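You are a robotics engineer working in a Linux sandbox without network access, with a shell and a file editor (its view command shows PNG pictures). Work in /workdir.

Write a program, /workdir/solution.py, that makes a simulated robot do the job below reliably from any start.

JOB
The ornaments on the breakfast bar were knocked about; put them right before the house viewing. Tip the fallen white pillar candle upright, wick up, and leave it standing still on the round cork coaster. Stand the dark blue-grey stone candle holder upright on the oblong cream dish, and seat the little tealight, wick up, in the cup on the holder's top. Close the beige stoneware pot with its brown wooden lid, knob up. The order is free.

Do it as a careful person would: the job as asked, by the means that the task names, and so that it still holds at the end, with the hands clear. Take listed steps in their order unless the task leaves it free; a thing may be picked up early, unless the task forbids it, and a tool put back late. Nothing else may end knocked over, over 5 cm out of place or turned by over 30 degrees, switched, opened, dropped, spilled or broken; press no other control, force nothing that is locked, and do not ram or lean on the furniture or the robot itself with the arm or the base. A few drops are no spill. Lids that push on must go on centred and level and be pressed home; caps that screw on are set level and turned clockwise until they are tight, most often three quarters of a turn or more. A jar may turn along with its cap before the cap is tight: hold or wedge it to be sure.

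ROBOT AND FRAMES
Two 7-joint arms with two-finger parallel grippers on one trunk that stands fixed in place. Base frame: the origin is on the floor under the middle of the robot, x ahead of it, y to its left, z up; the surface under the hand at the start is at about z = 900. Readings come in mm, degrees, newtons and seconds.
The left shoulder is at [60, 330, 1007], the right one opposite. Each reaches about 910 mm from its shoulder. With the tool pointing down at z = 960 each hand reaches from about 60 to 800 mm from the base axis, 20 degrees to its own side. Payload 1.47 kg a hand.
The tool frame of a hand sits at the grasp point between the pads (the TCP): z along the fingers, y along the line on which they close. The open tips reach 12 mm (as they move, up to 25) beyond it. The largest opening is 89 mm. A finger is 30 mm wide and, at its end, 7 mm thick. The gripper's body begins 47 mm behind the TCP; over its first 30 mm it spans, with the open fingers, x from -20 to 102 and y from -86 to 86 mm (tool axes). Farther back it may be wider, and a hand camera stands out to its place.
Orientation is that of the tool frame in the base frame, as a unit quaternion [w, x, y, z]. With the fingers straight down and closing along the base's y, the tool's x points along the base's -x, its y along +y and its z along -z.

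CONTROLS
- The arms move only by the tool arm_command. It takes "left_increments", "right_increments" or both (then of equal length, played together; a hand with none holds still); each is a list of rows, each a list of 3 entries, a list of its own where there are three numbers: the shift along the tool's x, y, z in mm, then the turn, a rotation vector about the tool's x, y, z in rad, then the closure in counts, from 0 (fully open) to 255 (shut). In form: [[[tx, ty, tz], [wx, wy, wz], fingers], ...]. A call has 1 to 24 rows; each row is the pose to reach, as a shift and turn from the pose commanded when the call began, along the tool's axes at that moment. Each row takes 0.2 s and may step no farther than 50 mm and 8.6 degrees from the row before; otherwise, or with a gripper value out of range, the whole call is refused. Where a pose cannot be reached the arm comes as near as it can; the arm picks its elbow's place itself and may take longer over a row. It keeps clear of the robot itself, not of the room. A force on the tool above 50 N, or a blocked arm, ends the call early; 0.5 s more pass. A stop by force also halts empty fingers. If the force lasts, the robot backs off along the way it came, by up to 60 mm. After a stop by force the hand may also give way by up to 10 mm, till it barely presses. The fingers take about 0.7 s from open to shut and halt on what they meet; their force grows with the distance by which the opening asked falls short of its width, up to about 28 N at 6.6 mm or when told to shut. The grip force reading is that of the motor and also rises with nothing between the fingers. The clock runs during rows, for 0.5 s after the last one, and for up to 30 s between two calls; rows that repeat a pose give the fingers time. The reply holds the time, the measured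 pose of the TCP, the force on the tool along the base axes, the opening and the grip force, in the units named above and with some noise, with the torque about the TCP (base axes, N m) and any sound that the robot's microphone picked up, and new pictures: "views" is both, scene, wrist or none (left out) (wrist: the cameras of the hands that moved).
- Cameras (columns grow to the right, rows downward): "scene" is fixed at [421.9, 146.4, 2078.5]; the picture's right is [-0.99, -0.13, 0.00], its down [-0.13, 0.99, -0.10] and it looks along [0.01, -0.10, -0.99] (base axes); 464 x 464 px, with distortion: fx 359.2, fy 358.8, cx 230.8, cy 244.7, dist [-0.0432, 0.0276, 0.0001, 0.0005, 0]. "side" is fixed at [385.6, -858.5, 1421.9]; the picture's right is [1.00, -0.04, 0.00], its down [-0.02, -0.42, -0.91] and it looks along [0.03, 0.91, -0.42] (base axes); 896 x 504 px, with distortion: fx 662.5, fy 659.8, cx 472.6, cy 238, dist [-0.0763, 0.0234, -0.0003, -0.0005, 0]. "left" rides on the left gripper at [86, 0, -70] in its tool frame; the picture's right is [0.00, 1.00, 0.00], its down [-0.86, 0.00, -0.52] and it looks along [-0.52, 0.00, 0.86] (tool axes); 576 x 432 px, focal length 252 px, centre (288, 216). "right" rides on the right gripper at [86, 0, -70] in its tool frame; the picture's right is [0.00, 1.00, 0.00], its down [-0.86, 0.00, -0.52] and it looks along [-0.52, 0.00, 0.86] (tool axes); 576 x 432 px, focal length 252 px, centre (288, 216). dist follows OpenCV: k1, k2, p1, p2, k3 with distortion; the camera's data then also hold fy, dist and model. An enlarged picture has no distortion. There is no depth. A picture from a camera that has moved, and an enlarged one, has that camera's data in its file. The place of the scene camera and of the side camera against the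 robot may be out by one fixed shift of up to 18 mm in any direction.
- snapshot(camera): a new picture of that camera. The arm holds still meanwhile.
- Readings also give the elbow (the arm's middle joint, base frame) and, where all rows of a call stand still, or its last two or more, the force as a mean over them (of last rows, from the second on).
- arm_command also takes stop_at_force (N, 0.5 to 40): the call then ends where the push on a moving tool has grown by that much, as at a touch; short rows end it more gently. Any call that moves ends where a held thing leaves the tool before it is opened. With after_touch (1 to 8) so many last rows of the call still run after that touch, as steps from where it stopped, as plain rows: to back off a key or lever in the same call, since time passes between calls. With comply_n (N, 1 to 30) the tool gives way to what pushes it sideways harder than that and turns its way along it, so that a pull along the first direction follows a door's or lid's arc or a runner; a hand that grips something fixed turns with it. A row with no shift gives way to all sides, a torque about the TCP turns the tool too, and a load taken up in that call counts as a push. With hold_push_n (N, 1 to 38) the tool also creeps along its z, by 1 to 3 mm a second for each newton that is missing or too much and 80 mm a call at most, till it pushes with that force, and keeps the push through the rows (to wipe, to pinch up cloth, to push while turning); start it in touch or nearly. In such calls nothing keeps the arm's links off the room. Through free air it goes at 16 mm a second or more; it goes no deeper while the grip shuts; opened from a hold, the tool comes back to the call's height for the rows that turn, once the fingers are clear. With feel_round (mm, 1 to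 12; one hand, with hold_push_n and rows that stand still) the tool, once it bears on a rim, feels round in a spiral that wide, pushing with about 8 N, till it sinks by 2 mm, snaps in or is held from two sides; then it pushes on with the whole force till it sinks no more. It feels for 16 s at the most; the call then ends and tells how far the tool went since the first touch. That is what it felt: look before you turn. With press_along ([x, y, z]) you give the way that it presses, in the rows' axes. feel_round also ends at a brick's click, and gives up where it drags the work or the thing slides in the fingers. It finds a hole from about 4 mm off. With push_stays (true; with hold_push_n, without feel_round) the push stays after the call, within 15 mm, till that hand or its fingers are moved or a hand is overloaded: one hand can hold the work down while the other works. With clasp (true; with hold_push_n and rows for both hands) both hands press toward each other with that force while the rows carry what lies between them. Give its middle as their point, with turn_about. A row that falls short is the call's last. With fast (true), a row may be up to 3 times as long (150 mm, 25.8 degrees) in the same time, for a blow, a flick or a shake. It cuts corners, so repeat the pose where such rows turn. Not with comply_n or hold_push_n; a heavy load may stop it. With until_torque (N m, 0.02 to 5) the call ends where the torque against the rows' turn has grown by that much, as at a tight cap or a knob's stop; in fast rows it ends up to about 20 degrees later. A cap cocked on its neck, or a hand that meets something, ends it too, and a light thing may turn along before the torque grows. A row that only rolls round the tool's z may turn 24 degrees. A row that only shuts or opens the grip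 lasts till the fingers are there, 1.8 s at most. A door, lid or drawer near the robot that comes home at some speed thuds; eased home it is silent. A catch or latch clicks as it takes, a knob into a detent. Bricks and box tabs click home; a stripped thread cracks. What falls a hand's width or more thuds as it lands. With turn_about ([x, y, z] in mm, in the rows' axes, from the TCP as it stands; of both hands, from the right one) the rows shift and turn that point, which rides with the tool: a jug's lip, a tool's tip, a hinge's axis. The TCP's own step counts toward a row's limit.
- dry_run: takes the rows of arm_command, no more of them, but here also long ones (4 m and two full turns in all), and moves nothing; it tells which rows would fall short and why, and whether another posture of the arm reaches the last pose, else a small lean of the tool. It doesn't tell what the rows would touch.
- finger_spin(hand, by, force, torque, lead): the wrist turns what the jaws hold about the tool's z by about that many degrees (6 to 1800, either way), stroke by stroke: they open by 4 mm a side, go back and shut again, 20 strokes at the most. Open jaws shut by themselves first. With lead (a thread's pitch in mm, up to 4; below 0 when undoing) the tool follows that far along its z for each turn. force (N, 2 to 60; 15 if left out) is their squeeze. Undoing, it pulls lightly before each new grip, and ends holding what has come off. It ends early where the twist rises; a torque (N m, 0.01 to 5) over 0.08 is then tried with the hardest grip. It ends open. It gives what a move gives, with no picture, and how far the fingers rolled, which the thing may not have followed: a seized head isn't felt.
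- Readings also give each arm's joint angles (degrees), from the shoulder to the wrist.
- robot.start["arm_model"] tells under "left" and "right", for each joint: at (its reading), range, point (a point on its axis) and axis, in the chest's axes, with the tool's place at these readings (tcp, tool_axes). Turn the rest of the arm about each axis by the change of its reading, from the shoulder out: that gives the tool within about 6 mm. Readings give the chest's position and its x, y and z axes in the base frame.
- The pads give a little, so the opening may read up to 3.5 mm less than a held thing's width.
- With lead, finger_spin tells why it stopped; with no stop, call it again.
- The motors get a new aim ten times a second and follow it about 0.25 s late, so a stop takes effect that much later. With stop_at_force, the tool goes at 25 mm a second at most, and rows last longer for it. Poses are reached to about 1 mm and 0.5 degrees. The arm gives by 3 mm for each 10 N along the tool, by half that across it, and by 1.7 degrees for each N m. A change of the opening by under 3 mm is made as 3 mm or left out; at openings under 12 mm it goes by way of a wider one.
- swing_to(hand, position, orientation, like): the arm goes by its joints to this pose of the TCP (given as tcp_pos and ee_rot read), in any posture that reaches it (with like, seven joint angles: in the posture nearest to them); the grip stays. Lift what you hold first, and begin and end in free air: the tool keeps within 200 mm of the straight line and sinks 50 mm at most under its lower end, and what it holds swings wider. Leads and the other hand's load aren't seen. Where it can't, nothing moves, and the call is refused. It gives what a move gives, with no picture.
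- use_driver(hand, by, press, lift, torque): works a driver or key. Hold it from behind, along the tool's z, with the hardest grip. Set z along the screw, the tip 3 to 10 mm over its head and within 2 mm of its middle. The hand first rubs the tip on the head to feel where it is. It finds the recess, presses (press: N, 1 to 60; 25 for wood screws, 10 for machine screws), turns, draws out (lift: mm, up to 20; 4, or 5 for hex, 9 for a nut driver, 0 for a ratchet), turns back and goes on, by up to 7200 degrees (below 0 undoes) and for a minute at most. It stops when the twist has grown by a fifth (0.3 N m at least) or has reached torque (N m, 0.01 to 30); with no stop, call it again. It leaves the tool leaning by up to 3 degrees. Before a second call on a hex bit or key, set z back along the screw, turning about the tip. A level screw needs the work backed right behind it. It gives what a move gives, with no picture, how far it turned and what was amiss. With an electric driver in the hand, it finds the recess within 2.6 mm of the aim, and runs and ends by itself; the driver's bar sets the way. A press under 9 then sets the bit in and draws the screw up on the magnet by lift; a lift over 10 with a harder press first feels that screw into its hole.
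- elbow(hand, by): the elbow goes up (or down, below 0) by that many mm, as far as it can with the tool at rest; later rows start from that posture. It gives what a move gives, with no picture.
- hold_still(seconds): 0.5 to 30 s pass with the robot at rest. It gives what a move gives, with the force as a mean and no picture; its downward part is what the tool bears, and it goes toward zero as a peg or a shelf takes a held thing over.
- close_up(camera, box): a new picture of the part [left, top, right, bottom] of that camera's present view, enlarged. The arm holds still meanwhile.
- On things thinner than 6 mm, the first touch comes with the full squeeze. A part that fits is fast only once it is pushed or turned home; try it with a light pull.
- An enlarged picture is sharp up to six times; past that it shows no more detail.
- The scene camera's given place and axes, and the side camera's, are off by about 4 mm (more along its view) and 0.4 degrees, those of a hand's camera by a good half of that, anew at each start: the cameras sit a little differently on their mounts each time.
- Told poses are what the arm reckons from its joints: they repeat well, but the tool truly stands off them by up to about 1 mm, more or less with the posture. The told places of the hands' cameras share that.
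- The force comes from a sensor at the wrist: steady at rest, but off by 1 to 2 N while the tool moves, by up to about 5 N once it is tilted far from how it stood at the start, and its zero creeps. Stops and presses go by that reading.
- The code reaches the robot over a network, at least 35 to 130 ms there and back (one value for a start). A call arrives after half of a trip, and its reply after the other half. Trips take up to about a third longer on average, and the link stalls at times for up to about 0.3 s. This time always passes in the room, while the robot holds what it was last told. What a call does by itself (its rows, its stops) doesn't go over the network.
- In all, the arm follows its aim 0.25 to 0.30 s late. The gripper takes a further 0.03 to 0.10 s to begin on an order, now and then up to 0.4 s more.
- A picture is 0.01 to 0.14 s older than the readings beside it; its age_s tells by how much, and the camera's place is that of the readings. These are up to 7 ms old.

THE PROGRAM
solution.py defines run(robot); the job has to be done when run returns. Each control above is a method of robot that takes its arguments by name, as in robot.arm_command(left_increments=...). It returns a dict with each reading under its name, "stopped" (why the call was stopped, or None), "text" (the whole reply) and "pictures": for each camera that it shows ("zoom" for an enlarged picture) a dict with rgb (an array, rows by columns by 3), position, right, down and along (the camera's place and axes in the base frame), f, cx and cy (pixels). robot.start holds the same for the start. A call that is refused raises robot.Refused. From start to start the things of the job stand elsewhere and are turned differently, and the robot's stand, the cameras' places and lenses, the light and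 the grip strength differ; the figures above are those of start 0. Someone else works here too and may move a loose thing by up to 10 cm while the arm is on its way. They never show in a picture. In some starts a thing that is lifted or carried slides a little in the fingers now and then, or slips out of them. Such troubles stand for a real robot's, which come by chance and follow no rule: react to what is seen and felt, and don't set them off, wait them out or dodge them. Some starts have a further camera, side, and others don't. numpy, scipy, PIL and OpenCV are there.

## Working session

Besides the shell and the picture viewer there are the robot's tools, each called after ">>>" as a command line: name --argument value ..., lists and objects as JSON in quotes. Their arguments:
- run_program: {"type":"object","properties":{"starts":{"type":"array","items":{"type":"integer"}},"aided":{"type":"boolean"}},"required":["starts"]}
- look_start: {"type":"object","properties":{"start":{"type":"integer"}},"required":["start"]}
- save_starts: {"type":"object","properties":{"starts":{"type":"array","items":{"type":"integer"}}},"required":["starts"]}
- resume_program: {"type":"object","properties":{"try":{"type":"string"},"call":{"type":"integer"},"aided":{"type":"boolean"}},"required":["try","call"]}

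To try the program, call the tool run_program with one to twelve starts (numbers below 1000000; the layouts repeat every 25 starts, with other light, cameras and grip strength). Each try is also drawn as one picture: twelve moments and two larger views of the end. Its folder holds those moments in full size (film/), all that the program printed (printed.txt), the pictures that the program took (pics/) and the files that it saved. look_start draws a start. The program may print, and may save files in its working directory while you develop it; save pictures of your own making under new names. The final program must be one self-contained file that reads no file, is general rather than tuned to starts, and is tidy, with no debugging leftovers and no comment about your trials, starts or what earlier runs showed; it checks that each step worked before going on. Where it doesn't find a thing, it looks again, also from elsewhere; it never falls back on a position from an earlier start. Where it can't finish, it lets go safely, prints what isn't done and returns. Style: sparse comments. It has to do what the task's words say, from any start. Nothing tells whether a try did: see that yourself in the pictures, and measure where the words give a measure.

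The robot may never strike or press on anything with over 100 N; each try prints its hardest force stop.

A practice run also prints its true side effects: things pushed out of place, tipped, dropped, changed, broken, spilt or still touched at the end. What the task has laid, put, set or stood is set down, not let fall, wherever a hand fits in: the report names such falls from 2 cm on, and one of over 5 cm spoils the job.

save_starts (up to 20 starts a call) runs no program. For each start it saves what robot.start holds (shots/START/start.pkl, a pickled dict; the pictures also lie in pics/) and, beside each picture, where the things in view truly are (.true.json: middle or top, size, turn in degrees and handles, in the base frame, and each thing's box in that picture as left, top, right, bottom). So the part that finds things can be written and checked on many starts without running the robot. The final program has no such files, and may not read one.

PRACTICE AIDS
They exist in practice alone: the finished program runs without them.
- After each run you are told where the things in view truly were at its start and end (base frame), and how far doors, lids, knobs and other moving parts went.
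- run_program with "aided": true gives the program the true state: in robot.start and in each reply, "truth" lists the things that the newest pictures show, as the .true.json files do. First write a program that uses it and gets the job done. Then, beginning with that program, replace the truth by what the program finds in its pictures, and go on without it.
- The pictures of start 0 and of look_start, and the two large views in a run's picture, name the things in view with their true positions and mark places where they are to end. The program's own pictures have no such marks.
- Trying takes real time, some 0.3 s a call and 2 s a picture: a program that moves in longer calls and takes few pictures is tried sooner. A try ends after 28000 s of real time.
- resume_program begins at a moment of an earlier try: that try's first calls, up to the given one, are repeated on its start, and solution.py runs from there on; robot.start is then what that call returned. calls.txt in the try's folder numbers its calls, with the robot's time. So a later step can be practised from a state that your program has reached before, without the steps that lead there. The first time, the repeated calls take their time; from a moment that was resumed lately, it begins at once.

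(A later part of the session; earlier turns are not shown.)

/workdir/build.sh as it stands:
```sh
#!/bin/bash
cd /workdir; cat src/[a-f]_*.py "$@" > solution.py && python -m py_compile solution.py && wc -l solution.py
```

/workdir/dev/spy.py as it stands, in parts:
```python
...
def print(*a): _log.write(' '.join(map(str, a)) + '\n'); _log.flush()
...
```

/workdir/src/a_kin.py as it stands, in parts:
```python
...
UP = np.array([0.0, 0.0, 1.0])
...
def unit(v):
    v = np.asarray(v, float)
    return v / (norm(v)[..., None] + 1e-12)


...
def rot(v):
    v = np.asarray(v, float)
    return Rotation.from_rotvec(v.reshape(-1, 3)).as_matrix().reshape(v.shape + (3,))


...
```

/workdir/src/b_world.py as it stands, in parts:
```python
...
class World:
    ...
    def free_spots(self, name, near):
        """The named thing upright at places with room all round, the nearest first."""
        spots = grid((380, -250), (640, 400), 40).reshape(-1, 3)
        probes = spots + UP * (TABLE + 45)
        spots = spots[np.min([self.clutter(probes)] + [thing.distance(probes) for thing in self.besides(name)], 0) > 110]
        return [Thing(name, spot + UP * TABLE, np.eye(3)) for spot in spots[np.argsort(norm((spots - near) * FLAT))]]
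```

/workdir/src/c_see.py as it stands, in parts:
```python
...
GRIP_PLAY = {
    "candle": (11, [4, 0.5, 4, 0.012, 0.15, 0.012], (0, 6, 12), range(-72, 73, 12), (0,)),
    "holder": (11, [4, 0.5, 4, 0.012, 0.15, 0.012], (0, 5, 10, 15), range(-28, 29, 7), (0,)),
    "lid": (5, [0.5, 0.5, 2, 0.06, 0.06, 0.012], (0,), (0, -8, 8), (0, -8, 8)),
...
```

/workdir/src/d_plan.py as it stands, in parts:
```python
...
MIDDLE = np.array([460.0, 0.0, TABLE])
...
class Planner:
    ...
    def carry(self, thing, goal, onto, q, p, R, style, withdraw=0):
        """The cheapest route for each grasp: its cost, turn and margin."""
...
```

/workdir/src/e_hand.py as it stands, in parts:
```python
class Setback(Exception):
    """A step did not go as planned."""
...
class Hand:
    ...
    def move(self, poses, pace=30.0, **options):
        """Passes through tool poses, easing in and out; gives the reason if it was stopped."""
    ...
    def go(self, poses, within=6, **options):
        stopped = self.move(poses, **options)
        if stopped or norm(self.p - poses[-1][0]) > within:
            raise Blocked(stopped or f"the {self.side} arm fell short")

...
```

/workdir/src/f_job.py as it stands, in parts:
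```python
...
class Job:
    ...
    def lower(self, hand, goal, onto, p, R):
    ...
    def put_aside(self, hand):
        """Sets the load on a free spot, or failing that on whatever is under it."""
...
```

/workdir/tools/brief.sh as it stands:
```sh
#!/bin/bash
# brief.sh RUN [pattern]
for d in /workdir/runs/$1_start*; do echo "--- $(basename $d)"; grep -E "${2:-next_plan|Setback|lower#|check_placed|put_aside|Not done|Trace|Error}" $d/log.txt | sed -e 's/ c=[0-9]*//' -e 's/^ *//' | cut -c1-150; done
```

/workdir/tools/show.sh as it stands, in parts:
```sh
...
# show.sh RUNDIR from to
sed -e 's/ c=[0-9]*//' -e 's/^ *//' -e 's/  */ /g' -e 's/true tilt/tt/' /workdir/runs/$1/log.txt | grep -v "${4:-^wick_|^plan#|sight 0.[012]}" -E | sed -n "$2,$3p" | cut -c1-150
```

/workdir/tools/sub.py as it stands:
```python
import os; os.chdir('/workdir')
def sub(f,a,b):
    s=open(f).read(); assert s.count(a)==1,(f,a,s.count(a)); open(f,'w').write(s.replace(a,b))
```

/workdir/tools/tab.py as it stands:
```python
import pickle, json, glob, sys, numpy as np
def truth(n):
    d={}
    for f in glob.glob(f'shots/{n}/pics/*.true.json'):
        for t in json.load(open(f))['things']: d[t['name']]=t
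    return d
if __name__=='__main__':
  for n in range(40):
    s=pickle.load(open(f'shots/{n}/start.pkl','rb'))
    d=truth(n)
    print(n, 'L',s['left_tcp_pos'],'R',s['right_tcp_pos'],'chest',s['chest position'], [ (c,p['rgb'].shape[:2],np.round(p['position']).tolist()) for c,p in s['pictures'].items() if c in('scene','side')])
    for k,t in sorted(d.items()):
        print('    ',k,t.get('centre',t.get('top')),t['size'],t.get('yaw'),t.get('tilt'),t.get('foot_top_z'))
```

>>> run_program --starts '[40,32,50,51,52,53,54,55,56,57]' --aided true

```text
start 40: the program ran to its end; ended at 466 s after 203 calls; force stops 0; side effects: none; picture: runs/018_start40/film.png
truly, at the start (base frame, mm): pillar candle middle [606.0, 55.0, 934.0], turned -2.0 degrees; coaster middle [610.0, 360.0, 903.0], turned -90.0 degrees; stone candle holder middle [734.0, -322.0, 962.0], turned -68.0 degrees; butter dish middle [415.0, 212.0, 908.0], turned -178.0 degrees; tealight middle [576.0, 270.0, 908.0], turned -22.0 degrees; candle holder cup top [734.0, -322.0, 1007.0], turned -90.0 degrees; wooden lid middle [600.0, -85.0, 916.0], turned -89.0 degrees; stoneware pot middle [447.0, 431.0, 937.0], turned -38.0 degrees
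truly, at the end (base frame, mm): pillar candle middle [610.0, 360.0, 965.0], turned -82.0 degrees; coaster middle [610.0, 359.0, 903.0], turned -90.0 degrees; stone candle holder middle [415.0, 215.0, 968.0], turned -78.0 degrees; butter dish middle [415.0, 212.0, 908.0], turned -178.0 degrees; tealight middle [416.0, 215.0, 1022.0], turned -15.0 degrees; candle holder cup top [415.0, 215.0, 1013.0], turned -100.0 degrees; wooden lid middle [447.0, 432.0, 986.0], turned -89.0 degrees; stoneware pot middle [447.0, 431.0, 937.0], turned -38.0 degrees; leaf bunch middle [800.0, -370.0, 1092.0], turned -90.0 degrees
truly, parts that move: kettle switch turns from 0 (shut) to 14 (open) degrees: 0 at the start, 0 to 0 on the way, 0 at the end
All is in place. setbacks 2

start 32: the program ran to its end; ended at 471 s after 209 calls; force stops 0; side effects: none; picture: runs/018_start32/film.png
truly, at the start (base frame, mm): pillar candle middle [604.0, -45.0, 934.0], turned -2.0 degrees; coaster middle [518.0, 443.0, 903.0], turned -68.0 degrees; stone candle holder middle [734.0, -422.0, 962.0], turned -68.0 degrees; butter dish middle [410.0, -294.0, 908.0], turned -108.0 degrees; tealight middle [557.0, 9.0, 908.0], turned 36.0 degrees; candle holder cup top [734.0, -422.0, 1007.0], turned -90.0 degrees; wooden lid middle [600.0, -185.0, 916.0], turned -89.0 degrees; stoneware pot middle [448.0, 133.0, 937.0], turned -48.0 degrees
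truly, at the end (base frame, mm): pillar candle middle [518.0, 446.0, 965.0], turned -84.0 degrees; coaster middle [518.0, 443.0, 903.0], turned -68.0 degrees; stone candle holder middle [410.0, -292.0, 968.0], turned -87.0 degrees; butter dish middle [410.0, -294.0, 908.0], turned -108.0 degrees; tealight middle [408.0, -293.0, 1022.0], turned 33.0 degrees; candle holder cup top [410.0, -292.0, 1013.0], turned -109.0 degrees; wooden lid middle [449.0, 132.0, 986.0], turned -90.0 degrees; stoneware pot middle [448.0, 133.0, 937.0], turned -48.0 degrees; leaf bunch middle [800.0, -470.0, 1092.0], turned -90.0 degrees
truly, parts that move: kettle switch turns from 0 (shut) to 14 (open) degrees: 0 at the start, 0 to 0 on the way, 0 at the end
All is in place. setbacks 2

start 50: the program ran to its end; ended at 297 s after 143 calls; force stops 0; side effects: none; picture: runs/018_start50/film.png
truly, at the start (base frame, mm): pillar candle middle [556.0, 55.0, 934.0], turned -2.0 degrees; coaster middle [458.0, 213.0, 903.0], turned 170.0 degrees; stone candle holder middle [684.0, -322.0, 962.0], turned -68.0 degrees; butter dish middle [307.0, -149.0, 908.0], turned 74.0 degrees; tealight middle [346.0, 290.0, 908.0], turned -75.0 degrees; candle holder cup top [684.0, -322.0, 1007.0], turned -90.0 degrees; wooden lid middle [550.0, -85.0, 916.0], turned -89.0 degrees; stoneware pot middle [441.0, 467.0, 937.0], turned -152.0 degrees
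truly, at the end (base frame, mm): pillar candle middle [459.0, 212.0, 965.0], turned -82.0 degrees; coaster middle [458.0, 212.0, 903.0], turned 170.0 degrees; stone candle holder middle [307.0, -148.0, 968.0], turned -84.0 degrees; butter dish middle [307.0, -149.0, 908.0], turned 74.0 degrees; tealight middle [307.0, -147.0, 1022.0], turned -77.0 degrees; candle holder cup top [307.0, -148.0, 1013.0], turned -106.0 degrees; wooden lid middle [441.0, 467.0, 986.0], turned -89.0 degrees; stoneware pot middle [441.0, 467.0, 937.0], turned -152.0 degrees; leaf bunch middle [750.0, -370.0, 1092.0], turned -90.0 degrees; teaspoon middle [615.0, 510.0, 907.0], turned -82.0 degrees
All is in place. setbacks 0

start 51: the program ran to its end; ended at 344 s after 159 calls; force stops 0; side effects: none; picture: runs/018_start51/film.png
truly, at the start (base frame, mm): pillar candle middle [607.0, -1.0, 934.0], turned 0.0 degrees; coaster middle [516.0, 287.0, 903.0], turned -167.0 degrees; stone candle holder middle [684.0, -372.0, 962.0], turned -68.0 degrees; butter dish middle [357.0, -94.0, 908.0], turned 53.0 degrees; tealight middle [446.0, 24.0, 908.0], turned -145.0 degrees; candle holder cup top [684.0, -372.0, 1007.0], turned -90.0 degrees; wooden lid middle [550.0, -135.0, 916.0], turned -89.0 degrees; stoneware pot middle [315.0, 427.0, 937.0], turned 35.0 degrees
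truly, at the end (base frame, mm): pillar candle middle [517.0, 286.0, 965.0], turned 1.0 degrees; coaster middle [516.0, 287.0, 903.0], turned -167.0 degrees; stone candle holder middle [357.0, -93.0, 968.0], turned 5.0 degrees; butter dish middle [357.0, -94.0, 908.0], turned 53.0 degrees; tealight middle [356.0, -92.0, 1022.0], turned -144.0 degrees; candle holder cup top [357.0, -93.0, 1013.0], turned -17.0 degrees; wooden lid middle [315.0, 427.0, 986.0], turned -90.0 degrees; stoneware pot middle [315.0, 427.0, 937.0], turned 35.0 degrees; leaf bunch middle [750.0, -420.0, 1092.0], turned -90.0 degrees; teaspoon middle [615.0, 460.0, 907.0], turned -82.0 degrees
All is in place. setbacks 0

start 52: the program ran to its end; ended at 328 s after 159 calls; force stops 0; side effects: none; picture: runs/018_start52/film.png
truly, at the start (base frame, mm): pillar candle middle [606.0, 5.0, 934.0], turned -2.0 degrees; coaster middle [536.0, 274.0, 903.0], turned -134.0 degrees; stone candle holder middle [734.0, -372.0, 962.0], turned -68.0 degrees; butter dish middle [474.0, -104.0, 908.0], turned -91.0 degrees; tealight middle [708.0, -18.0, 908.0], turned -140.0 degrees; candle holder cup top [734.0, -372.0, 1007.0], turned -90.0 degrees; wooden lid middle [600.0, -135.0, 916.0], turned -89.0 degrees; stoneware pot middle [386.0, 224.0, 937.0], turned 97.0 degrees
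truly, at the end (base frame, mm): pillar candle middle [536.0, 274.0, 965.0], turned -82.0 degrees; coaster middle [536.0, 274.0, 903.0], turned -134.0 degrees; stone candle holder middle [474.0, -103.0, 968.0], turned -74.0 degrees; butter dish middle [474.0, -104.0, 908.0], turned -91.0 degrees; tealight middle [473.0, -103.0, 1022.0], turned -141.0 degrees; candle holder cup top [474.0, -103.0, 1013.0], turned -96.0 degrees; wooden lid middle [386.0, 224.0, 986.0], turned -89.0 degrees; stoneware pot middle [386.0, 224.0, 937.0], turned 97.0 degrees; leaf bunch middle [800.0, -420.0, 1092.0], turned -90.0 degrees
All is in place. setbacks 1

start 53: the program ran to its end; ended at 294 s after 144 calls; force stops 0; side effects: none; picture: runs/018_start53/film.png
truly, at the start (base frame, mm): pillar candle middle [556.0, -10.0, 948.0], turned -49.0 degrees; coaster middle [471.0, 261.0, 903.0], turned -7.0 degrees; stone candle holder middle [684.0, -372.0, 962.0], turned -68.0 degrees; butter dish middle [500.0, 88.0, 908.0], turned 100.0 degrees; tealight middle [397.0, 362.0, 908.0], turned -39.0 degrees; candle holder cup top [684.0, -372.0, 1007.0], turned -90.0 degrees; wooden lid middle [550.0, -135.0, 916.0], turned -89.0 degrees; stoneware pot middle [283.0, 449.0, 937.0], turned 28.0 degrees
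truly, at the end (base frame, mm): pillar candle middle [471.0, 261.0, 965.0], turned -73.0 degrees; coaster middle [471.0, 260.0, 903.0], turned -7.0 degrees; stone candle holder middle [500.0, 88.0, 968.0], turned -50.0 degrees; butter dish middle [500.0, 88.0, 908.0], turned 100.0 degrees; tealight middle [499.0, 88.0, 1022.0], turned -36.0 degrees; candle holder cup top [500.0, 88.0, 1013.0], turned -72.0 degrees; wooden lid middle [284.0, 450.0, 986.0], turned -89.0 degrees; stoneware pot middle [283.0, 449.0, 937.0], turned 28.0 degrees; leaf bunch middle [750.0, -420.0, 1092.0], turned -90.0 degrees; teaspoon middle [615.0, 460.0, 907.0], turned -82.0 degrees
All is in place. setbacks 0

start 54: the program ran to its end; ended at 300 s after 140 calls; force stops 0; side effects: none; picture: runs/018_start54/film.png
truly, at the start (base frame, mm): pillar candle middle [556.0, -45.0, 934.0], turned -2.0 degrees; coaster middle [655.0, 47.0, 903.0], turned -107.0 degrees; stone candle holder middle [684.0, -422.0, 962.0], turned -68.0 degrees; butter dish middle [333.0, -131.0, 908.0], turned 8.0 degrees; tealight middle [448.0, 32.0, 908.0], turned -113.0 degrees; candle holder cup top [684.0, -422.0, 1007.0], turned -90.0 degrees; wooden lid middle [550.0, -185.0, 916.0], turned -89.0 degrees; stoneware pot middle [498.0, 287.0, 937.0], turned -12.0 degrees
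truly, at the end (base frame, mm): pillar candle middle [656.0, 48.0, 965.0], turned -127.0 degrees; coaster middle [655.0, 46.0, 903.0], turned -107.0 degrees; stone candle holder middle [331.0, -132.0, 968.0], turned 3.0 degrees; butter dish middle [333.0, -131.0, 908.0], turned 8.0 degrees; tealight middle [331.0, -132.0, 1022.0], turned -120.0 degrees; candle holder cup top [331.0, -132.0, 1013.0], turned -19.0 degrees; wooden lid middle [498.0, 287.0, 986.0], turned -89.0 degrees; stoneware pot middle [498.0, 287.0, 937.0], turned -12.0 degrees; leaf bunch middle [750.0, -470.0, 1092.0], turned -90.0 degrees; sugar bowl lid middle [680.0, 520.0, 976.0], turned -90.0 degrees; teaspoon middle [615.0, 410.0, 907.0], turned -82.0 degrees
truly, parts that move: kettle switch turns from 0 (shut) to 14 (open) degrees: 0 at the start, 0 to 0 on the way, 0 at the end
All is in place. setbacks 0

start 55: the program ran to its end; ended at 626 s after 266 calls; force stops 0; side effects: none; picture: runs/018_start55/film.png
truly, at the start (base frame, mm): pillar candle middle [556.0, 55.0, 934.0], turned -2.0 degrees; coaster middle [677.0, 177.0, 903.0], turned -172.0 degrees; stone candle holder middle [684.0, -322.0, 962.0], turned -68.0 degrees; butter dish middle [348.0, -172.0, 908.0], turned 103.0 degrees; tealight middle [470.0, 348.0, 908.0], turned 17.0 degrees; candle holder cup top [684.0, -322.0, 1007.0], turned -90.0 degrees; wooden lid middle [550.0, -85.0, 916.0], turned -89.0 degrees; stoneware pot middle [425.0, 212.0, 937.0], turned 144.0 degrees; leaf bunch middle [750.0, -370.0, 1092.0], turned -90.0 degrees
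truly, at the end (base frame, mm): pillar candle middle [659.0, 156.0, 965.0], turned -100.0 degrees; coaster middle [659.0, 156.0, 903.0], turned -171.0 degrees; stone candle holder middle [348.0, -172.0, 968.0], turned -64.0 degrees; butter dish middle [348.0, -172.0, 908.0], turned 103.0 degrees; tealight middle [347.0, -173.0, 1022.0], turned 18.0 degrees; candle holder cup top [348.0, -172.0, 1013.0], turned -86.0 degrees; wooden lid middle [425.0, 211.0, 986.0], turned -79.0 degrees; stoneware pot middle [425.0, 212.0, 937.0], turned 144.0 degrees; leaf bunch middle [750.0, -370.0, 1092.0], turned -90.0 degrees; teaspoon middle [615.0, 510.0, 907.0], turned -82.0 degrees
All is in place. setbacks 4

start 56: the program ran to its end; ended at 449 s after 200 calls; force stops 0; side effects: none; picture: runs/018_start56/film.png
truly, at the start (base frame, mm): pillar candle middle [620.0, -8.0, 934.0], turned -1.0 degrees; coaster middle [633.0, 216.0, 903.0], turned -167.0 degrees; stone candle holder middle [734.0, -372.0, 962.0], turned -68.0 degrees; butter dish middle [380.0, 103.0, 908.0], turned -55.0 degrees; tealight middle [741.0, 143.0, 908.0], turned -24.0 degrees; candle holder cup top [734.0, -372.0, 1007.0], turned -90.0 degrees; wooden lid middle [600.0, -135.0, 916.0], turned -89.0 degrees; stoneware pot middle [550.0, 86.0, 937.0], turned -23.0 degrees
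truly, at the end (base frame, mm): pillar candle middle [633.0, 215.0, 965.0], turned -124.0 degrees; coaster middle [634.0, 216.0, 903.0], turned -167.0 degrees; stone candle holder middle [380.0, 104.0, 968.0], turned 19.0 degrees; butter dish middle [380.0, 103.0, 908.0], turned -55.0 degrees; tealight middle [379.0, 103.0, 1022.0], turned -24.0 degrees; candle holder cup top [380.0, 104.0, 1013.0], turned -3.0 degrees; wooden lid middle [550.0, 86.0, 986.0], turned -90.0 degrees; stoneware pot middle [550.0, 86.0, 937.0], turned -23.0 degrees; leaf bunch middle [800.0, -420.0, 1092.0], turned -90.0 degrees
All is in place. setbacks 1

start 57: the program ran to its end; ended at 285 s after 144 calls; force stops 0; side effects: none; picture: runs/018_start57/film.png
truly, at the start (base frame, mm): pillar candle middle [604.0, -45.0, 934.0], turned -2.0 degrees; coaster middle [518.0, 443.0, 903.0], turned -68.0 degrees; stone candle holder middle [734.0, -422.0, 962.0], turned -68.0 degrees; butter dish middle [410.0, -294.0, 908.0], turned -108.0 degrees; tealight middle [557.0, 9.0, 908.0], turned 36.0 degrees; candle holder cup top [734.0, -422.0, 1007.0], turned -90.0 degrees; wooden lid middle [600.0, -185.0, 916.0], turned -89.0 degrees; stoneware pot middle [448.0, 133.0, 937.0], turned -48.0 degrees; sugar bowl lid middle [730.0, 520.0, 976.0], turned -90.0 degrees; teaspoon middle [665.0, 410.0, 907.0], turned -82.0 degrees; sugar bowl middle [730.0, 520.0, 932.0], turned -90.0 degrees; slice of bread middle [654.0, 749.0, 913.0]; side plate middle [655.0, 750.0, 910.0], turned -90.0 degrees
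truly, at the end (base frame, mm): pillar candle middle [519.0, 443.0, 965.0], turned -85.0 degrees; coaster middle [518.0, 443.0, 903.0], turned -68.0 degrees; stone candle holder middle [409.0, -294.0, 968.0], turned -3.0 degrees; butter dish middle [410.0, -294.0, 908.0], turned -108.0 degrees; tealight middle [409.0, -295.0, 1022.0], turned 31.0 degrees; candle holder cup top [409.0, -294.0, 1013.0], turned -25.0 degrees; wooden lid middle [448.0, 133.0, 986.0], turned -89.0 degrees; stoneware pot middle [448.0, 133.0, 937.0], turned -48.0 degrees; leaf bunch middle [800.0, -470.0, 1092.0], turned -90.0 degrees
truly, parts that move: kettle switch turns from 0 (shut) to 14 (open) degrees: 0 at the start, 0 to 0 on the way, 0 at the end
All is in place. setbacks 0
```

```bash
cd /workdir && export OMP_NUM_THREADS=1 && tools/brief.sh 018 'next_plan|Setback|put_aside|Not done|Trace|Error|lower#.* False' | cut -c1-120; python tools/stats.py 018 | tail -22 | cut -c1-140
```

```text
--- 018_start32
next_plan#15 t=62 == candle>coaster left cost 0.6 yaw -92 tilt 31
next_plan#28 t=143 == lid>pot right cost 0.7 yaw 90 tilt 0
next_plan#38 t=195 == holder>dish right cost 1.2 yaw 1 tilt 75
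put_aside#41 t=220 at [ 635.5 -422.  1030. ]
Setback: stopped in row 8 (right hand): the held thing left the tool
next_plan#49 t=279 == holder>dish right cost 0.4 yaw -50 tilt 75
next_plan#59 t=328 == tealight>holder right cost 0.3 yaw 75 tilt 0
put_aside#63 t=358 at [ 597.7 -177.6  956.3]
Setback: stopped in row 8 (right hand): the held thing left the tool
next_plan#71 t=417 == tealight>holder right cost 0.3 yaw 60 tilt 0
--- 018_start40
next_plan#15 t=64 == candle>coaster left cost 0.6 yaw -93 tilt 31
next_plan#28 t=143 == lid>pot left cost 1.4 yaw -45 tilt 9
next_plan#38 t=196 == holder>dish right cost 2.1 yaw -2 tilt 75
Setback: the holder is not where it was seen
next_plan#47 t=269 == holder>dish right cost 0.7 yaw 3 tilt 75
put_aside#51 t=301 at [ 501.1  -30.1 1028.4]
Setback: stopped in row 10 (right hand): the held thing left the tool
next_plan#59 t=360 == holder>dish right cost 0.4 yaw 66 tilt 75
next_plan#69 t=416 == tealight>holder left cost 0.4 yaw -60 tilt 0
--- 018_start50
next_plan#15 t=62 == candle>coaster left cost 0.6 yaw -92 tilt 31
next_plan#27 t=141 == lid>pot left cost 0.8 yaw -45 tilt 0
next_plan#37 t=195 == holder>dish right cost 2.9 yaw -1 tilt 75
next_plan#47 t=245 == tealight>holder left cost 0.4 yaw -90 tilt 0
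--- 018_start51
next_plan#15 t=64 == candle>coaster left cost 0.6 yaw -91 tilt 31
next_plan#34 t=192 == lid>pot left cost 1.5 yaw -60 tilt 9
next_plan#44 t=248 == holder>dish right cost 1.6 yaw -1 tilt 75
next_plan#54 t=298 == tealight>holder right cost 0.3 yaw 15 tilt 0
--- 018_start52
next_plan#15 t=61 == candle>coaster left cost 0.6 yaw -92 tilt 32
next_plan#28 t=141 == lid>pot right cost 1.4 yaw 105 tilt 9
next_plan#38 t=192 == holder>dish right cost 1.6 yaw 0 tilt 75
put_aside#41 t=217 at [ 668.3 -371.7 1025.9]
Setback: stopped in row 5 (right hand): the held thing left the tool
next_plan#43 t=228 == holder>dish right cost 1.6 yaw -0 tilt 75
next_plan#53 t=278 == tealight>holder right cost 1.6 yaw 30 tilt 16
--- 018_start53
next_plan#15 t=62 == candle>coaster left cost 0.6 yaw -84 tilt 18
next_plan#28 t=141 == lid>pot left cost 1.5 yaw -60 tilt 9
next_plan#38 t=197 == holder>dish right cost 2.6 yaw -1 tilt 65
next_plan#48 t=246 == tealight>holder left cost 0.3 yaw 45 tilt 0
--- 018_start54
next_plan#15 t=63 == candle>coaster left cost 0.7 yaw -92 tilt 32
next_plan#28 t=144 == lid>pot left cost 1.6 yaw -45 tilt 9
next_plan#38 t=198 == holder>dish right cost 1.3 yaw 1 tilt 75
next_plan#48 t=249 == tealight>holder right cost 0.3 yaw 105 tilt 0
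--- 018_start55
next_plan#15 t=63 == candle>coaster left cost 0.6 yaw -92 tilt 32
put_aside#21 t=126 at [ 539.7   67.2 1050.2]
Setback: the left arm fell short
next_plan#32 t=186 == candle>coaster left cost 0.3 yaw -150 tilt -20
next_plan#46 t=277 == lid>pot left cost 0.8 yaw 15 tilt 0
Setback: the lid is not where it was seen
next_plan#56 t=356 == lid>pot left cost 0.7 yaw 15 tilt 0
next_plan#66 t=406 == holder>dish right cost 2.8 yaw 2 tilt 75
put_aside#69 t=430 at [ 595.4 -321.  1027.3]
Setback: stopped in row 7 (right hand): the held thing left the tool
next_plan#77 t=489 == holder>dish right cost 0.9 yaw -46 tilt 75
put_aside#80 t=514 at [ 615.5 -273.4 1026.8]
Setback: stopped in row 5 (right hand): the held thing left the tool
next_plan#82 t=524 == holder>dish right cost 1.0 yaw -46 tilt 75
next_plan#92 t=571 == tealight>holder left cost 0.3 yaw -45 tilt 0
--- 018_start56
next_plan#24 t=135 == candle>coaster left cost 2.3 yaw -90 tilt 25
next_plan#40 t=218 == lid>pot right cost 1.4 yaw 15 tilt 9
next_plan#50 t=265 == holder>dish right cost 2.5 yaw -0 tilt 75
put_aside#53 t=288 at [ 648.7 -370.  1026.3]
Setback: stopped in row 6 (right hand): the held thing left the tool
next_plan#61 t=345 == holder>dish right cost 1.1 yaw -1 tilt 75
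next_plan#71 t=399 == tealight>holder left cost 1.6 yaw 30 tilt 16
--- 018_start57
next_plan#15 t=57 == candle>coaster left cost 0.6 yaw -92 tilt 32
next_plan#28 t=137 == lid>pot right cost 0.7 yaw 75 tilt 0
next_plan#38 t=186 == holder>dish right cost 1.2 yaw 1 tilt 75
next_plan#48 t=234 == tealight>holder right cost 0.3 yaw 75 tilt 0
check_target pot       n 22 rating low [0.32 0.41 0.42 0.42] med 0.48 xy 1.8/1.9 z 0.9/0.9 lean 0.0/0.0
in_grip      candle    n 51 rating low [0.36 0.4  0.47 0.48] med 0.56 xy 2.0/8.7 z 1.4/27.9 lean 1.7/2.2
in_grip      holder    n 51 rating low [0.49 0.49 0.51 0.51] med 0.55 xy 1.5/2.4 z 1.3/1.8 lean 0.6/0.8
in_grip      lid       n 50 rating low [0.47 0.47 0.48 0.48] med 0.55 xy 1.4/2.4 z 0.9/1.6 lean 0.9/1.4
in_grip      tealight  n 48 rating low [0.41 0.41 0.42 0.42] med 0.57 xy 1.4/1.9 z 1.0/1.8 lean 0.8/0.9
inspect0     candle    n 11 rating low [0.66 0.7  0.72 0.72] med 0.72 xy 1.2/1.7 z 1.0/1.7 lean 0.3/0.4
inspect0     holder    n 17 rating low [0.   0.55 0.55 0.56] med 0.58 xy 3.0/76.3 z 0.7/1.1 lean 0.0/0.0
inspect0     lid       n 11 rating low [0.52 0.53 0.56 0.58] med 0.59 xy 1.8/1.8 z 0.8/1.0 lean 0.0/0.0
inspect0     tealight  n 11 rating low [0.53 0.53 0.53 0.54] med 0.55 xy 1.1/1.8 z 0.4/0.5 lean 0.0/0.0
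inspect1     candle    n 11 rating low [0.61 0.62 0.63 0.63] med 0.65 xy 1.1/2.0 z 1.4/2.0 lean 0.3/0.4
inspect1     holder    n 16 rating low [0.49 0.5  0.52 0.52] med 0.54 xy 2.5/3.0 z 0.8/1.4 lean 0.0/0.0
inspect1     lid       n 11 rating low [0.04 0.44 0.47 0.51] med 0.51 xy 2.1/78.4 z 0.7/0.9 lean 0.0/0.0
inspect1     tealight  n 11 rating low [0.52 0.52 0.52 0.53] med 0.54 xy 1.1/1.8 z 0.2/0.3 lean 0.0/0.0
search       candle    n 11 rating low [0.59 0.61 0.64 0.67] med 0.68 xy 1.6/1.7 z 1.7/4.0 lean 0.6/0.9
search       coaster   n 11 rating low [0.48 0.51 0.56 0.56] med 0.58 xy 1.6/1.8 z 0.9/1.1 lean 0.0/0.0
search       dish      n 10 rating low [0.62 0.67 0.7  0.7 ] med 0.76 xy 1.4/1.5 z 0.8/1.3 lean 0.0/0.0
search       holder    n 15 rating low [0.47 0.47 0.5  0.5 ] med 0.51 xy 2.0/2.3 z 0.7/0.7 lean 0.0/0.0
search       lid       n 11 rating low [0.44 0.46 0.48 0.48] med 0.49 xy 1.6/1.9 z 0.8/1.1 lean 0.0/0.0
search       pot       n 10 rating low [0.39 0.45 0.47 0.51] med 0.51 xy 1.8/2.0 z 0.6/0.6 lean 0.0/0.0
search       tealight  n 11 rating low [0.47 0.51 0.51 0.52] med 0.55 xy 2.6/2.8 z 0.4/0.5 lean 0.0/0.0
018_start55 in_grip#19 candle r0.36 e[-3.6 -7.9 27.9] lean 11.3/12
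018_start55 in_grip#20 candle r0.4 e[-3.3 -5.8 11. ] lean 12.0/13
```

View /workdir/runs/018_start55/film.png

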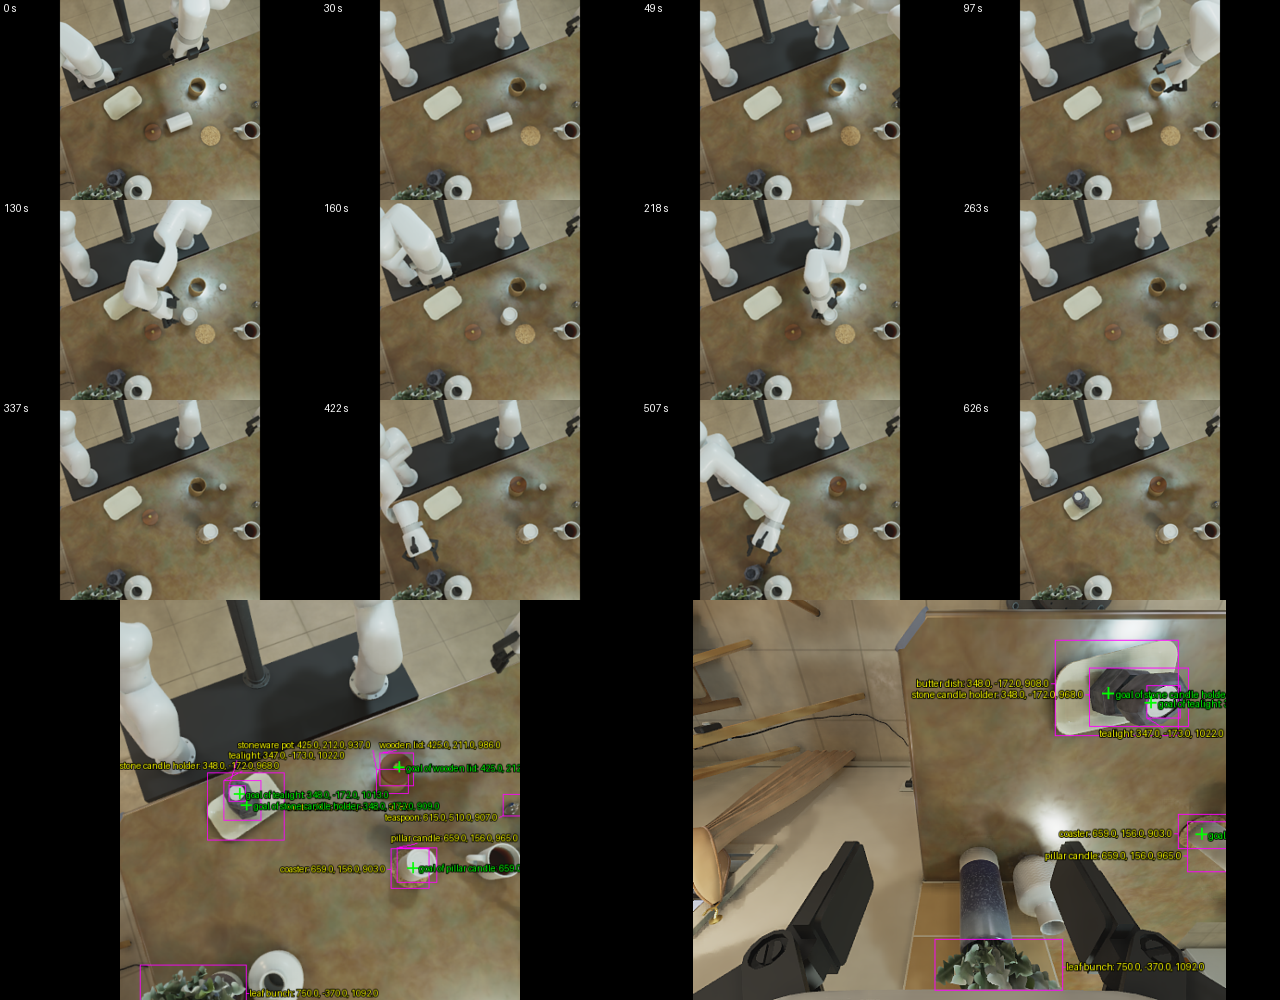

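```bash
cd /workdir && grep -n "" runs/018_start55/log.txt | sed -n 10,50p | sed -e 's/ c=[0-9]*//' -e 's/  */ /g' | cut -c1-190; head -3 runs/018_start55/calls.txt | cut -c1-300; awk '$0 ~ /./' runs/018_start55/calls.txt | sed -n 40,66p | cut -c1-160
```

```text
10: wick_mark#15 t=63 0.7 axis [-0. -1. -0.] facing 0.67
11: wick_vote#15 t=63 candle right vote 1.0
12:survey#15 t=63 undone candle lid holder tealight
13: plan#15 t=63 candle>coaster left cost 0.6 yaw -92 tilt 32
14: plan#15 t=63 lid>pot left cost 0.8 yaw 15 tilt 0
15: plan#15 t=63 holder>dish right cost 2.8 yaw 2 tilt 75
16:next_plan#15 t=63 == candle>coaster left cost 0.6 yaw -92 tilt 32
17: rating 0.72 candle [556. 55.3 933.8] lean 89.7 ERR [-0. 0.3 -0.2] true tilt 90
18: rating 0.63 candle [556. 55. 933.2] lean 89.7 ERR [ 0. 0. -0.8] true tilt 90
19:take#17 t=115 width 64.4 candle [555.9 55. 933.2] lean 89.7 ERR [-0.1 0. -0.8] true tilt 90
20:in_grip#18 t=116 0.62 moved 0.6 candle [ 556.3 55.1 1008.9] lean 91.9 ERR [-0.7 0.1 -1.1] true tilt 90
21:check_target#18 t=116 0.00 sight 0.01 coaster [676.8 176.8 903.9] lean 0.0 ERR [-0.2 -0.2 0.9] true tilt 0
22:route#18 t=116 cost 0.5 turn -22 margin 55.0 bow 0
23:in_grip#19 t=121 0.36 moved 18.9 candle [681.4 187.1 998.9] lean 11.3 ERR [-3.6 -7.9 27.9] true tilt 12
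24:check_target#19 t=121 0.27 sight 0.21 coaster [676.8 176.8 903.9] lean 0.0 ERR [-1.2 0.8 0.9] true tilt 0
25:route#19 t=121 cost 0.5 turn 0 margin 22.0 bow 0
26: in_grip#20 t=123 0.40 moved 16.7 candle [681.7 187.2 982. ] lean 12.0 ERR [-3.3 -5.8 11. ] true tilt 13
27: route#20 t=123 cost 0.6 turn 0 margin 22.0 bow 0
28: in_grip#21 t=123 0.52 moved 12.2 candle [683.5 190.8 970.5] lean 15.0 ERR [-1.5 -1.2 -0.5] true tilt 13
29: route#21 t=123 cost 0.6 turn 0 margin 22.0 bow 0
30: stop: the held thing left the tool [539.7, 67.2, 1050.2] F [-0.4, 0.1, -0.3] w 53.6 
31:put_aside#21 t=126 at [ 539.7 67.2 1050.2]
32:Setback: the left arm fell short
33: confirmed#23 t=139 dish 0.67/1 hold 0.43/2 pot 0.46/2 coas 0.12/9 lid 0.44/0 teal 0.64/3 cand 0.06/6
34: confirmed#29 t=186 dish 0.74/0 hold 0.48/0 pot 0.50/1 coas 0.05/4 lid 0.50/1 teal 0.54/0 cand 0.09/2
35: search#29 t=186 0.68 0.43* 0.37* 0.35* 0.33* 0.32* 0.30* candle [552. 103.7 960.2] lean 0.0 ERR [ 0. -0.3 1.2] true tilt 0
36: search#29 t=186 0.61 0.61 0.61 0.20* 0.19* 0.16* 0.12* coaster [658.2 156. 904.1] lean 0.0 ERR [0.2 0. 1.1] true tilt 0
37: wick_mark#31 t=186 14.3 axis [0. 0. 1.] facing 0.63
38: wick_vote#31 t=186 candle left vote 1.0
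39: wick_vote#32 t=186 candle right vote 0
40:survey#32 t=186 undone candle lid holder tealight
41: plan#32 t=186 candle>coaster left cost 0.3 yaw -150 tilt -20
42: plan#32 t=186 lid>pot left cost 0.8 yaw 15 tilt 0
43: plan#32 t=186 holder>dish right cost 2.8 yaw 2 tilt 75
44:next_plan#32 t=186 == candle>coaster left cost 0.3 yaw -150 tilt -20
45: rating 0.66 candle [552. 103.5 959.8] lean 0.0 ERR [-0. -0.5 0.8] true tilt 0
46: rating 0.62 candle [552.7 103.5 959.7] lean 0.0 ERR [ 0.7 -0.5 0.7] true tilt 0
47:take#34 t=224 width 64.8 candle [552.7 103.6 959.7] lean 0.1 ERR [ 0.7 -0.4 0.7] true tilt 0
48:in_grip#35 t=225 0.64 moved 1.0 candle [551.5 102.9 980.7] lean 0.8 ERR [-0.5 -1.1 0.7] true tilt 0
49:check_target#35 t=225 0.00 sight 0.00 coaster [658.2 156. 904.1] lean 0.0 ERR [0.2 0. 1.1] true tilt 0
50:route#35 t=225 cost 0.3 turn 0 margin 22.0 bow 0
1 0.1 s snapshot
2 6.7 s swing_to
3 6.8 s snapshot
40 121.0 s snapshot
41 123.0 s arm_command
42 123.1 s snapshot
43 123.6 s snapshot
44 126.0 s arm_command
45 128.1 s arm_command
46 130.0 s arm_command
47 132.3 s arm_command
48 133.6 s arm_command
49 138.8 s swing_to
50 139.0 s snapshot
51 139.2 s snapshot
52 146.2 s swing_to
53 146.4 s snapshot
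54 153.1 s swing_to
55 159.8 s swing_to
56 159.9 s snapshot
57 166.6 s swing_to
58 170.1 s swing_to
59 170.2 s snapshot
60 172.2 s swing_to
61 172.4 s snapshot
62 176.4 s swing_to
63 179.7 s swing_to
64 179.8 s snapshot
65 181.8 s swing_to
66 182.0 s snapshot
```

```bash
cd /workdir && for f in runs/01[4568]_start*/log.txt; do awk -v f=$(basename $(dirname $f)) '/next_plan/{n=$5} /^ *take#/{split(n,a,">"); print "TAKE",a[1]; t=$2; w=$5} /left the (tool|fingers)/ && !/Setback: stopped/{print "LOST",f,n,t,"w0",w,$0}' $f; done | sed 's/  */ /g' > /tmp/o.txt; grep TAKE /tmp/o.txt | sort | uniq -c; grep LOST /tmp/o.txt | sed 's/stop: the held thing left the tool//' | cut -c1-150; echo; grep -h "in_grip.* holder" runs/01[4568]_start*/log.txt | awk '{print int($6)}' | sort -n | uniq -c | tr '\n' ';'; echo;  grep -h "in_grip.* candle" runs/01[4568]_start*/log.txt | awk '{print int($6)}' | sort -n | uniq -c | tr '\n' ';'
```

```text
     40 TAKE candle
     46 TAKE holder
     40 TAKE lid
     37 TAKE tealight
LOST 015_start36 holder>dish t=384 w0 66.8  [638.3, -321.8, 1026.2] F [0.3, 1.5, -1.8] w 52.8 
LOST 015_start36 candle>coaster t=559 w0 64.4  [631.2, 85.9, 1058.9] F [-0.2, 0.2, 0.7] w 54.4 
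LOST 015_start41 lid>pot t=154 w0 18.9  [390.9, 149.8, 970.3] F [-0.4, -0.1, 0.0] w 6.3 
LOST 015_start41 holder>dish t=279 w0 67.2 Setback: the holder has left the fingers
LOST 016_start30 holder>dish t=222 w0 66.8  [618.6, -322.3, 1026.5] F [-1.6, 0.0, -0.6] w 52.7 
LOST 016_start34 lid>pot t=152 w0 18.7  [600.4, 46.2, 965.6] F [0.1, -0.2, -0.3] w 6.5 
LOST 016_start47 lid>pot t=154 w0 18.5  [472.5, -82.6, 966.7] F [0.6, 0.6, -0.6] w 6.6 
LOST 016_start47 holder>dish t=319 w0 67.2  [607.3, -422.7, 1029.2] F [0.5, -0.6, 0.2] w 52.8 
LOST 018_start32 holder>dish t=217 w0 67.2  [635.5, -422.0, 1030.0] F [-1.0, 0.5, 0.1] w 55.6 
LOST 018_start32 tealight>holder t=354 w0 38.0  [597.7, -177.6, 956.3] F [-0.2, -0.2, -0.2] w 26.0 
LOST 018_start40 holder>dish t=296 w0 67.1  [501.1, -30.1, 1028.4] F [-1.3, -0.8, 1.4] w 52.8 
LOST 018_start52 holder>dish t=215 w0 67.1  [668.3, -371.7, 1025.9] F [3.3, -0.3, -1.9] w 52.8 
LOST 018_start55 candle>coaster t=115 w0 64.4  [539.7, 67.2, 1050.2] F [-0.4, 0.1, -0.3] w 53.6 
LOST 018_start55 holder>dish t=428 w0 67.0  [595.4, -321.0, 1027.3] F [0.6, -0.1, -0.2] w 52.9 
LOST 018_start55 holder>dish t=513 w0 67.3  [615.5, -273.4, 1026.8] F [0.5, 0.0, 0.0] w 52.9 
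LOST 018_start56 holder>dish t=286 w0 67.2  [648.7, -370.0, 1026.3] F [0.9, 1.5, -0.6] w 52.8 

    169 0;     11 1;      3 2;      1 3;      1 6;      1 11;      2 15;      1 26;
    143 0;     12 1;      7 2;      3 3;      4 6;      1 8;      1 10;      1 11;      1 12;      1 14;      2 15;      2 16;      1 17;      1 18;      2 22;      1 23;      1 26;      1 29;      1 38;
```

```bash
cd /workdir && export OMP_NUM_THREADS=1 && cat dev/t21.py dev/t20.py
```

```text
exec(open('/workdir/tools/lab.py').read())
from collections import defaultdict
MID = dict(candle=59.5, coaster=3, holder=62, dish=8, tealight=8, lid=16, pot=37)
S=defaultdict(list)
for r in sys.argv[1:]:
  for f in sorted(glob.glob(f'runs/{r}_start*')):
    run=f[5:]; D=data2(run); load=None
    for d in D:
        if not d['load']: load=None; continue
        if load is None: load=Thing(*d['load']); skip=load.name=='candle' and load.R[0,2]>0 and load.R[2,2]>-.75
        if skip or d['width']<10: continue
        th=Thing(load.name,d['p']+d['R']@load.foot,d['R']@load.R); m,th=in_grip(th,V2(d),d['p'],d['R'],d['width'])
        if m>.2: load=Thing(th.name,(th.foot-d['p'])@d['R'],d['R'].T@th.R)
        t=d['truth'][th.name]; e=th.at(MID[th.name])-t['centre']; dl=th.lean-t['tilt']
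        S[th.name].append((m,norm(e[:2]),e[2],abs(dl)))
        if abs(dl)>3 or norm(e[:2])>3.5 or m<.3: print(run,d['n'],th.name,f"{m:.2f}",e.round(1),f"{th.lean:.1f}/{t['tilt']} w{d['width']}")
for k,v in S.items():
    v=np.array(v); print(k,len(v),np.percentile(v,[0,10,50,90,100],axis=0).T.round(2).tolist())
exec(open('/workdir/tools/lab.py').read())
# run:n ... draws the state after that picture (taken from the next record)
ims=[];lab=[]
for a in sys.argv[1:]:
    run,ns=a.split(':'); D=data2(run)
    for n in map(int,ns.split(',')):
        d=D[n]; v=V2(d); nx=D[min(n+1,len(D)-1)]; T=things_of(d); th=[]
        if d['load']:
            L=nx['load'] or d['load']; th=[Thing(L[0],d['p']+d['R']@L[1],d['R']@L[2])]; T.pop(L[0],0)
        ims.append(draw(v,th+list(T.values()),1)); lab.append(f'{run[-7:]} {n} {d["tag"][-25:]}')
mont(ims,3,'dev/m1.png',1,lab)
```

```bash
cd /workdir && export OMP_NUM_THREADS=1 && python - <<'E'
exec(open('tools/sub.py').read())
sub('src/c_see.py','(0, 6, 12), range(-72, 73, 12), (0,)),','range(0, 50, 7), range(-72, 73, 12), (0,)),')
sub('src/c_see.py','(0, 5, 10, 15), range(-28, 29, 7), (0,)),','range(0, 21, 5), range(-28, 29, 7), (0,)),')
E
(time python dev/t21.py 018 > /tmp/a.txt 2>&1) 2>&1 | grep real & (python dev/t21.py 016 015 > /tmp/b.txt 2>&1) ; wait; cat /tmp/a.txt /tmp/b.txt | cut -c1-220
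```

```text
real	1m4.931s
018_start32 41 holder 0.19 [-16.8  -1.2  25.3] 11.1/0 w55.6
018_start32 63 tealight 0.06 [  1.8 -89.9  17.8] 0.0/0 w26.0
018_start40 51 holder 0.09 [-43.4   1.4  24.5] 1.4/0 w52.8
018_start52 41 holder 0.12 [-69.9   0.7  19.8] 21.6/0 w52.8
018_start55 69 holder 0.11 [-56.    0.6   2. ] 0.7/0 w52.9
018_start55 80 holder 0.10 [-54.7  58.3  32.1] 35.0/0 w52.9
018_start56 53 holder 0.09 [-55.9   0.1   8.8] 1.4/0 w52.8
candle 51 [[0.47, 0.49, 0.56, 0.66, 0.69], [0.21, 0.47, 1.33, 2.06, 2.98], [-1.58, -0.62, 0.46, 1.31, 1.54], [0.02, 0.22, 0.72, 1.62, 2.16]]
lid 50 [[0.47, 0.5, 0.55, 0.59, 0.6], [0.03, 0.13, 0.58, 1.4, 2.4], [-1.57, -0.93, -0.56, 0.11, 0.65], [0.05, 0.11, 0.5, 0.91, 1.44]]
holder 57 [[0.09, 0.37, 0.55, 0.59, 0.62], [0.36, 0.6, 1.07, 8.19, 79.95], [-1.8, -1.22, -0.43, 0.98, 32.09], [0.04, 0.12, 0.3, 0.79, 35.01]]
tealight 49 [[0.06, 0.43, 0.57, 0.63, 0.65], [0.1, 0.34, 0.77, 1.45, 89.9], [-1.03, -0.53, 0.28, 1.12, 17.8], [0.02, 0.16, 0.52, 0.84, 0.9]]
016_start30 40 holder 0.12 [-51.9   0.8   5. ] 0.9/0 w52.7
016_start32 46 holder 0.58 [ 1.8  3.4 -1.7] 2.3/0 w66.8
016_start47 46 holder 0.05 [-66.3   0.2  22.8] 11.5/0 w52.8
015_start36 58 holder 0.11 [-57.9   2.   10.6] 0.2/0 w52.8
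015_start36 90 candle 0.20 [  3.3 -50.1  74.1] 104.2/0 w54.4
015_start41 49 holder 0.21 [-21.8  -0.1  26. ] 0.2/0 w52.5
candle 81 [[0.2, 0.48, 0.54, 0.64, 0.69], [0.17, 0.47, 1.14, 1.78, 50.19], [-6.33, -1.16, 0.38, 1.45, 74.09], [0.05, 0.21, 0.64, 1.58, 104.16]]
lid 116 [[0.46, 0.51, 0.56, 0.59, 0.61], [0.12, 0.39, 0.81, 1.22, 1.85], [-1.85, -1.27, -0.45, 0.16, 0.87], [0.01, 0.17, 0.56, 1.14, 1.75]]
holder 116 [[0.05, 0.52, 0.57, 0.59, 0.63], [0.04, 0.51, 1.07, 1.98, 66.27], [-2.18, -1.27, -0.41, 0.25, 25.98], [0.03, 0.1, 0.31, 0.74, 11.48]]
tealight 106 [[0.39, 0.46, 0.58, 0.64, 0.68], [0.03, 0.33, 0.78, 1.45, 2.25], [-1.6, -0.63, 0.16, 1.09, 2.88], [0.07, 0.17, 0.53, 0.84, 1.79]]
```

```bash
cd /workdir && cat > dev/odd.py <<'E'


# ---- development only: spoils the first placing of each thing, to practise the recovery
_set_down, SPOILT = Job.set_down, set()
def scenario(job):
    key = [int(t['centre'][0]) for t in job.link.robot.start['truth'] if t['name'] == 'tealight']
    return CASES.get(key[0] if key else 0, {})
def set_down(self, hand, goal, onto):
    name = goal.name; case = scenario(self).get(name)
    if name in SPOILT or not case: return _set_down(self, hand, goal, onto)
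    SPOILT.add(name); shift, tip = case
    print('SPOIL', name, case)
    if shift == 'free':
        goal, onto, shift = self.world.free_spots(name, MIDDLE)[0], None, (0, 0)
    if shift == 'aside':
        self.put_aside(hand); hand.load = None; raise Setback('spoilt')
    p, R = self.carry(hand, goal, onto)
    off = np.r_[shift, 0.] if onto != 'dish' else self.world.things['dish'].R @ np.r_[shift, 0.]
    if tip == 'feel':
        hand.go([(p + off + UP * 11, R)], pace=5)
        if self.lower(hand, goal, onto, p + off, R): return
        hand.go([(hand.p + UP * 20, hand.R)]); return _set_down(self, hand, goal, onto)
    Q = rot(np.radians(tip) * unit(np.cross(R[:, 2], -UP) + 1e-9))
    p, R = goal.foot + off + Q @ (p - goal.foot), Q @ R
    hand.move([(p + UP * (25 + tip / 2), R)])
    hand.move([(p - UP * 15, R)], stop_at_force=3)
    hand.load = None
    raise Setback('spoilt')
Job.set_down = set_down
E
python - <<'E'
import sys; sys.path.insert(0,'/workdir/tools'); import os; os.chdir('/workdir')
from tab import truth
print({n:int(truth(n)['tealight']['centre'][0]) for n in range(25)})
E
```

```text
{0: 346, 1: 446, 2: 708, 3: 397, 4: 448, 5: 470, 6: 741, 7: 557, 8: 663, 9: 612, 10: 761, 11: 681, 12: 624, 13: 652, 14: 671, 15: 576, 16: 614, 17: 597, 18: 714, 19: 465, 20: 368, 21: 477, 22: 626, 23: 495, 24: 610}
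```

```bash
cd /workdir && cat > dev/cases.py <<'E'
CASES = {346: dict(holder=('free', 45), lid=((2.5, 0), 'feel')),
         446: dict(holder=((0, 55), 0), tealight=((10, 0), 0), lid=((12, 0), 0)),
         708: dict(candle=((0, -30), 45), lid=((0, 3.5), 'feel'), tealight=((0, 4), 'feel')),
         397: dict(candle=((45, 0), 0), holder=((0, 0), 45)),
         448: dict(candle=('aside', 0), lid=('aside', 0), holder=('aside', 0), tealight=('aside', 0)),
         470: dict(lid=((25, 0), 0), tealight=((18, 0), 0), holder=((0, 35), 0))}
E
./build.sh dev/cases.py dev/odd.py dev/spy.py
```

```text
1409 solution.py
```

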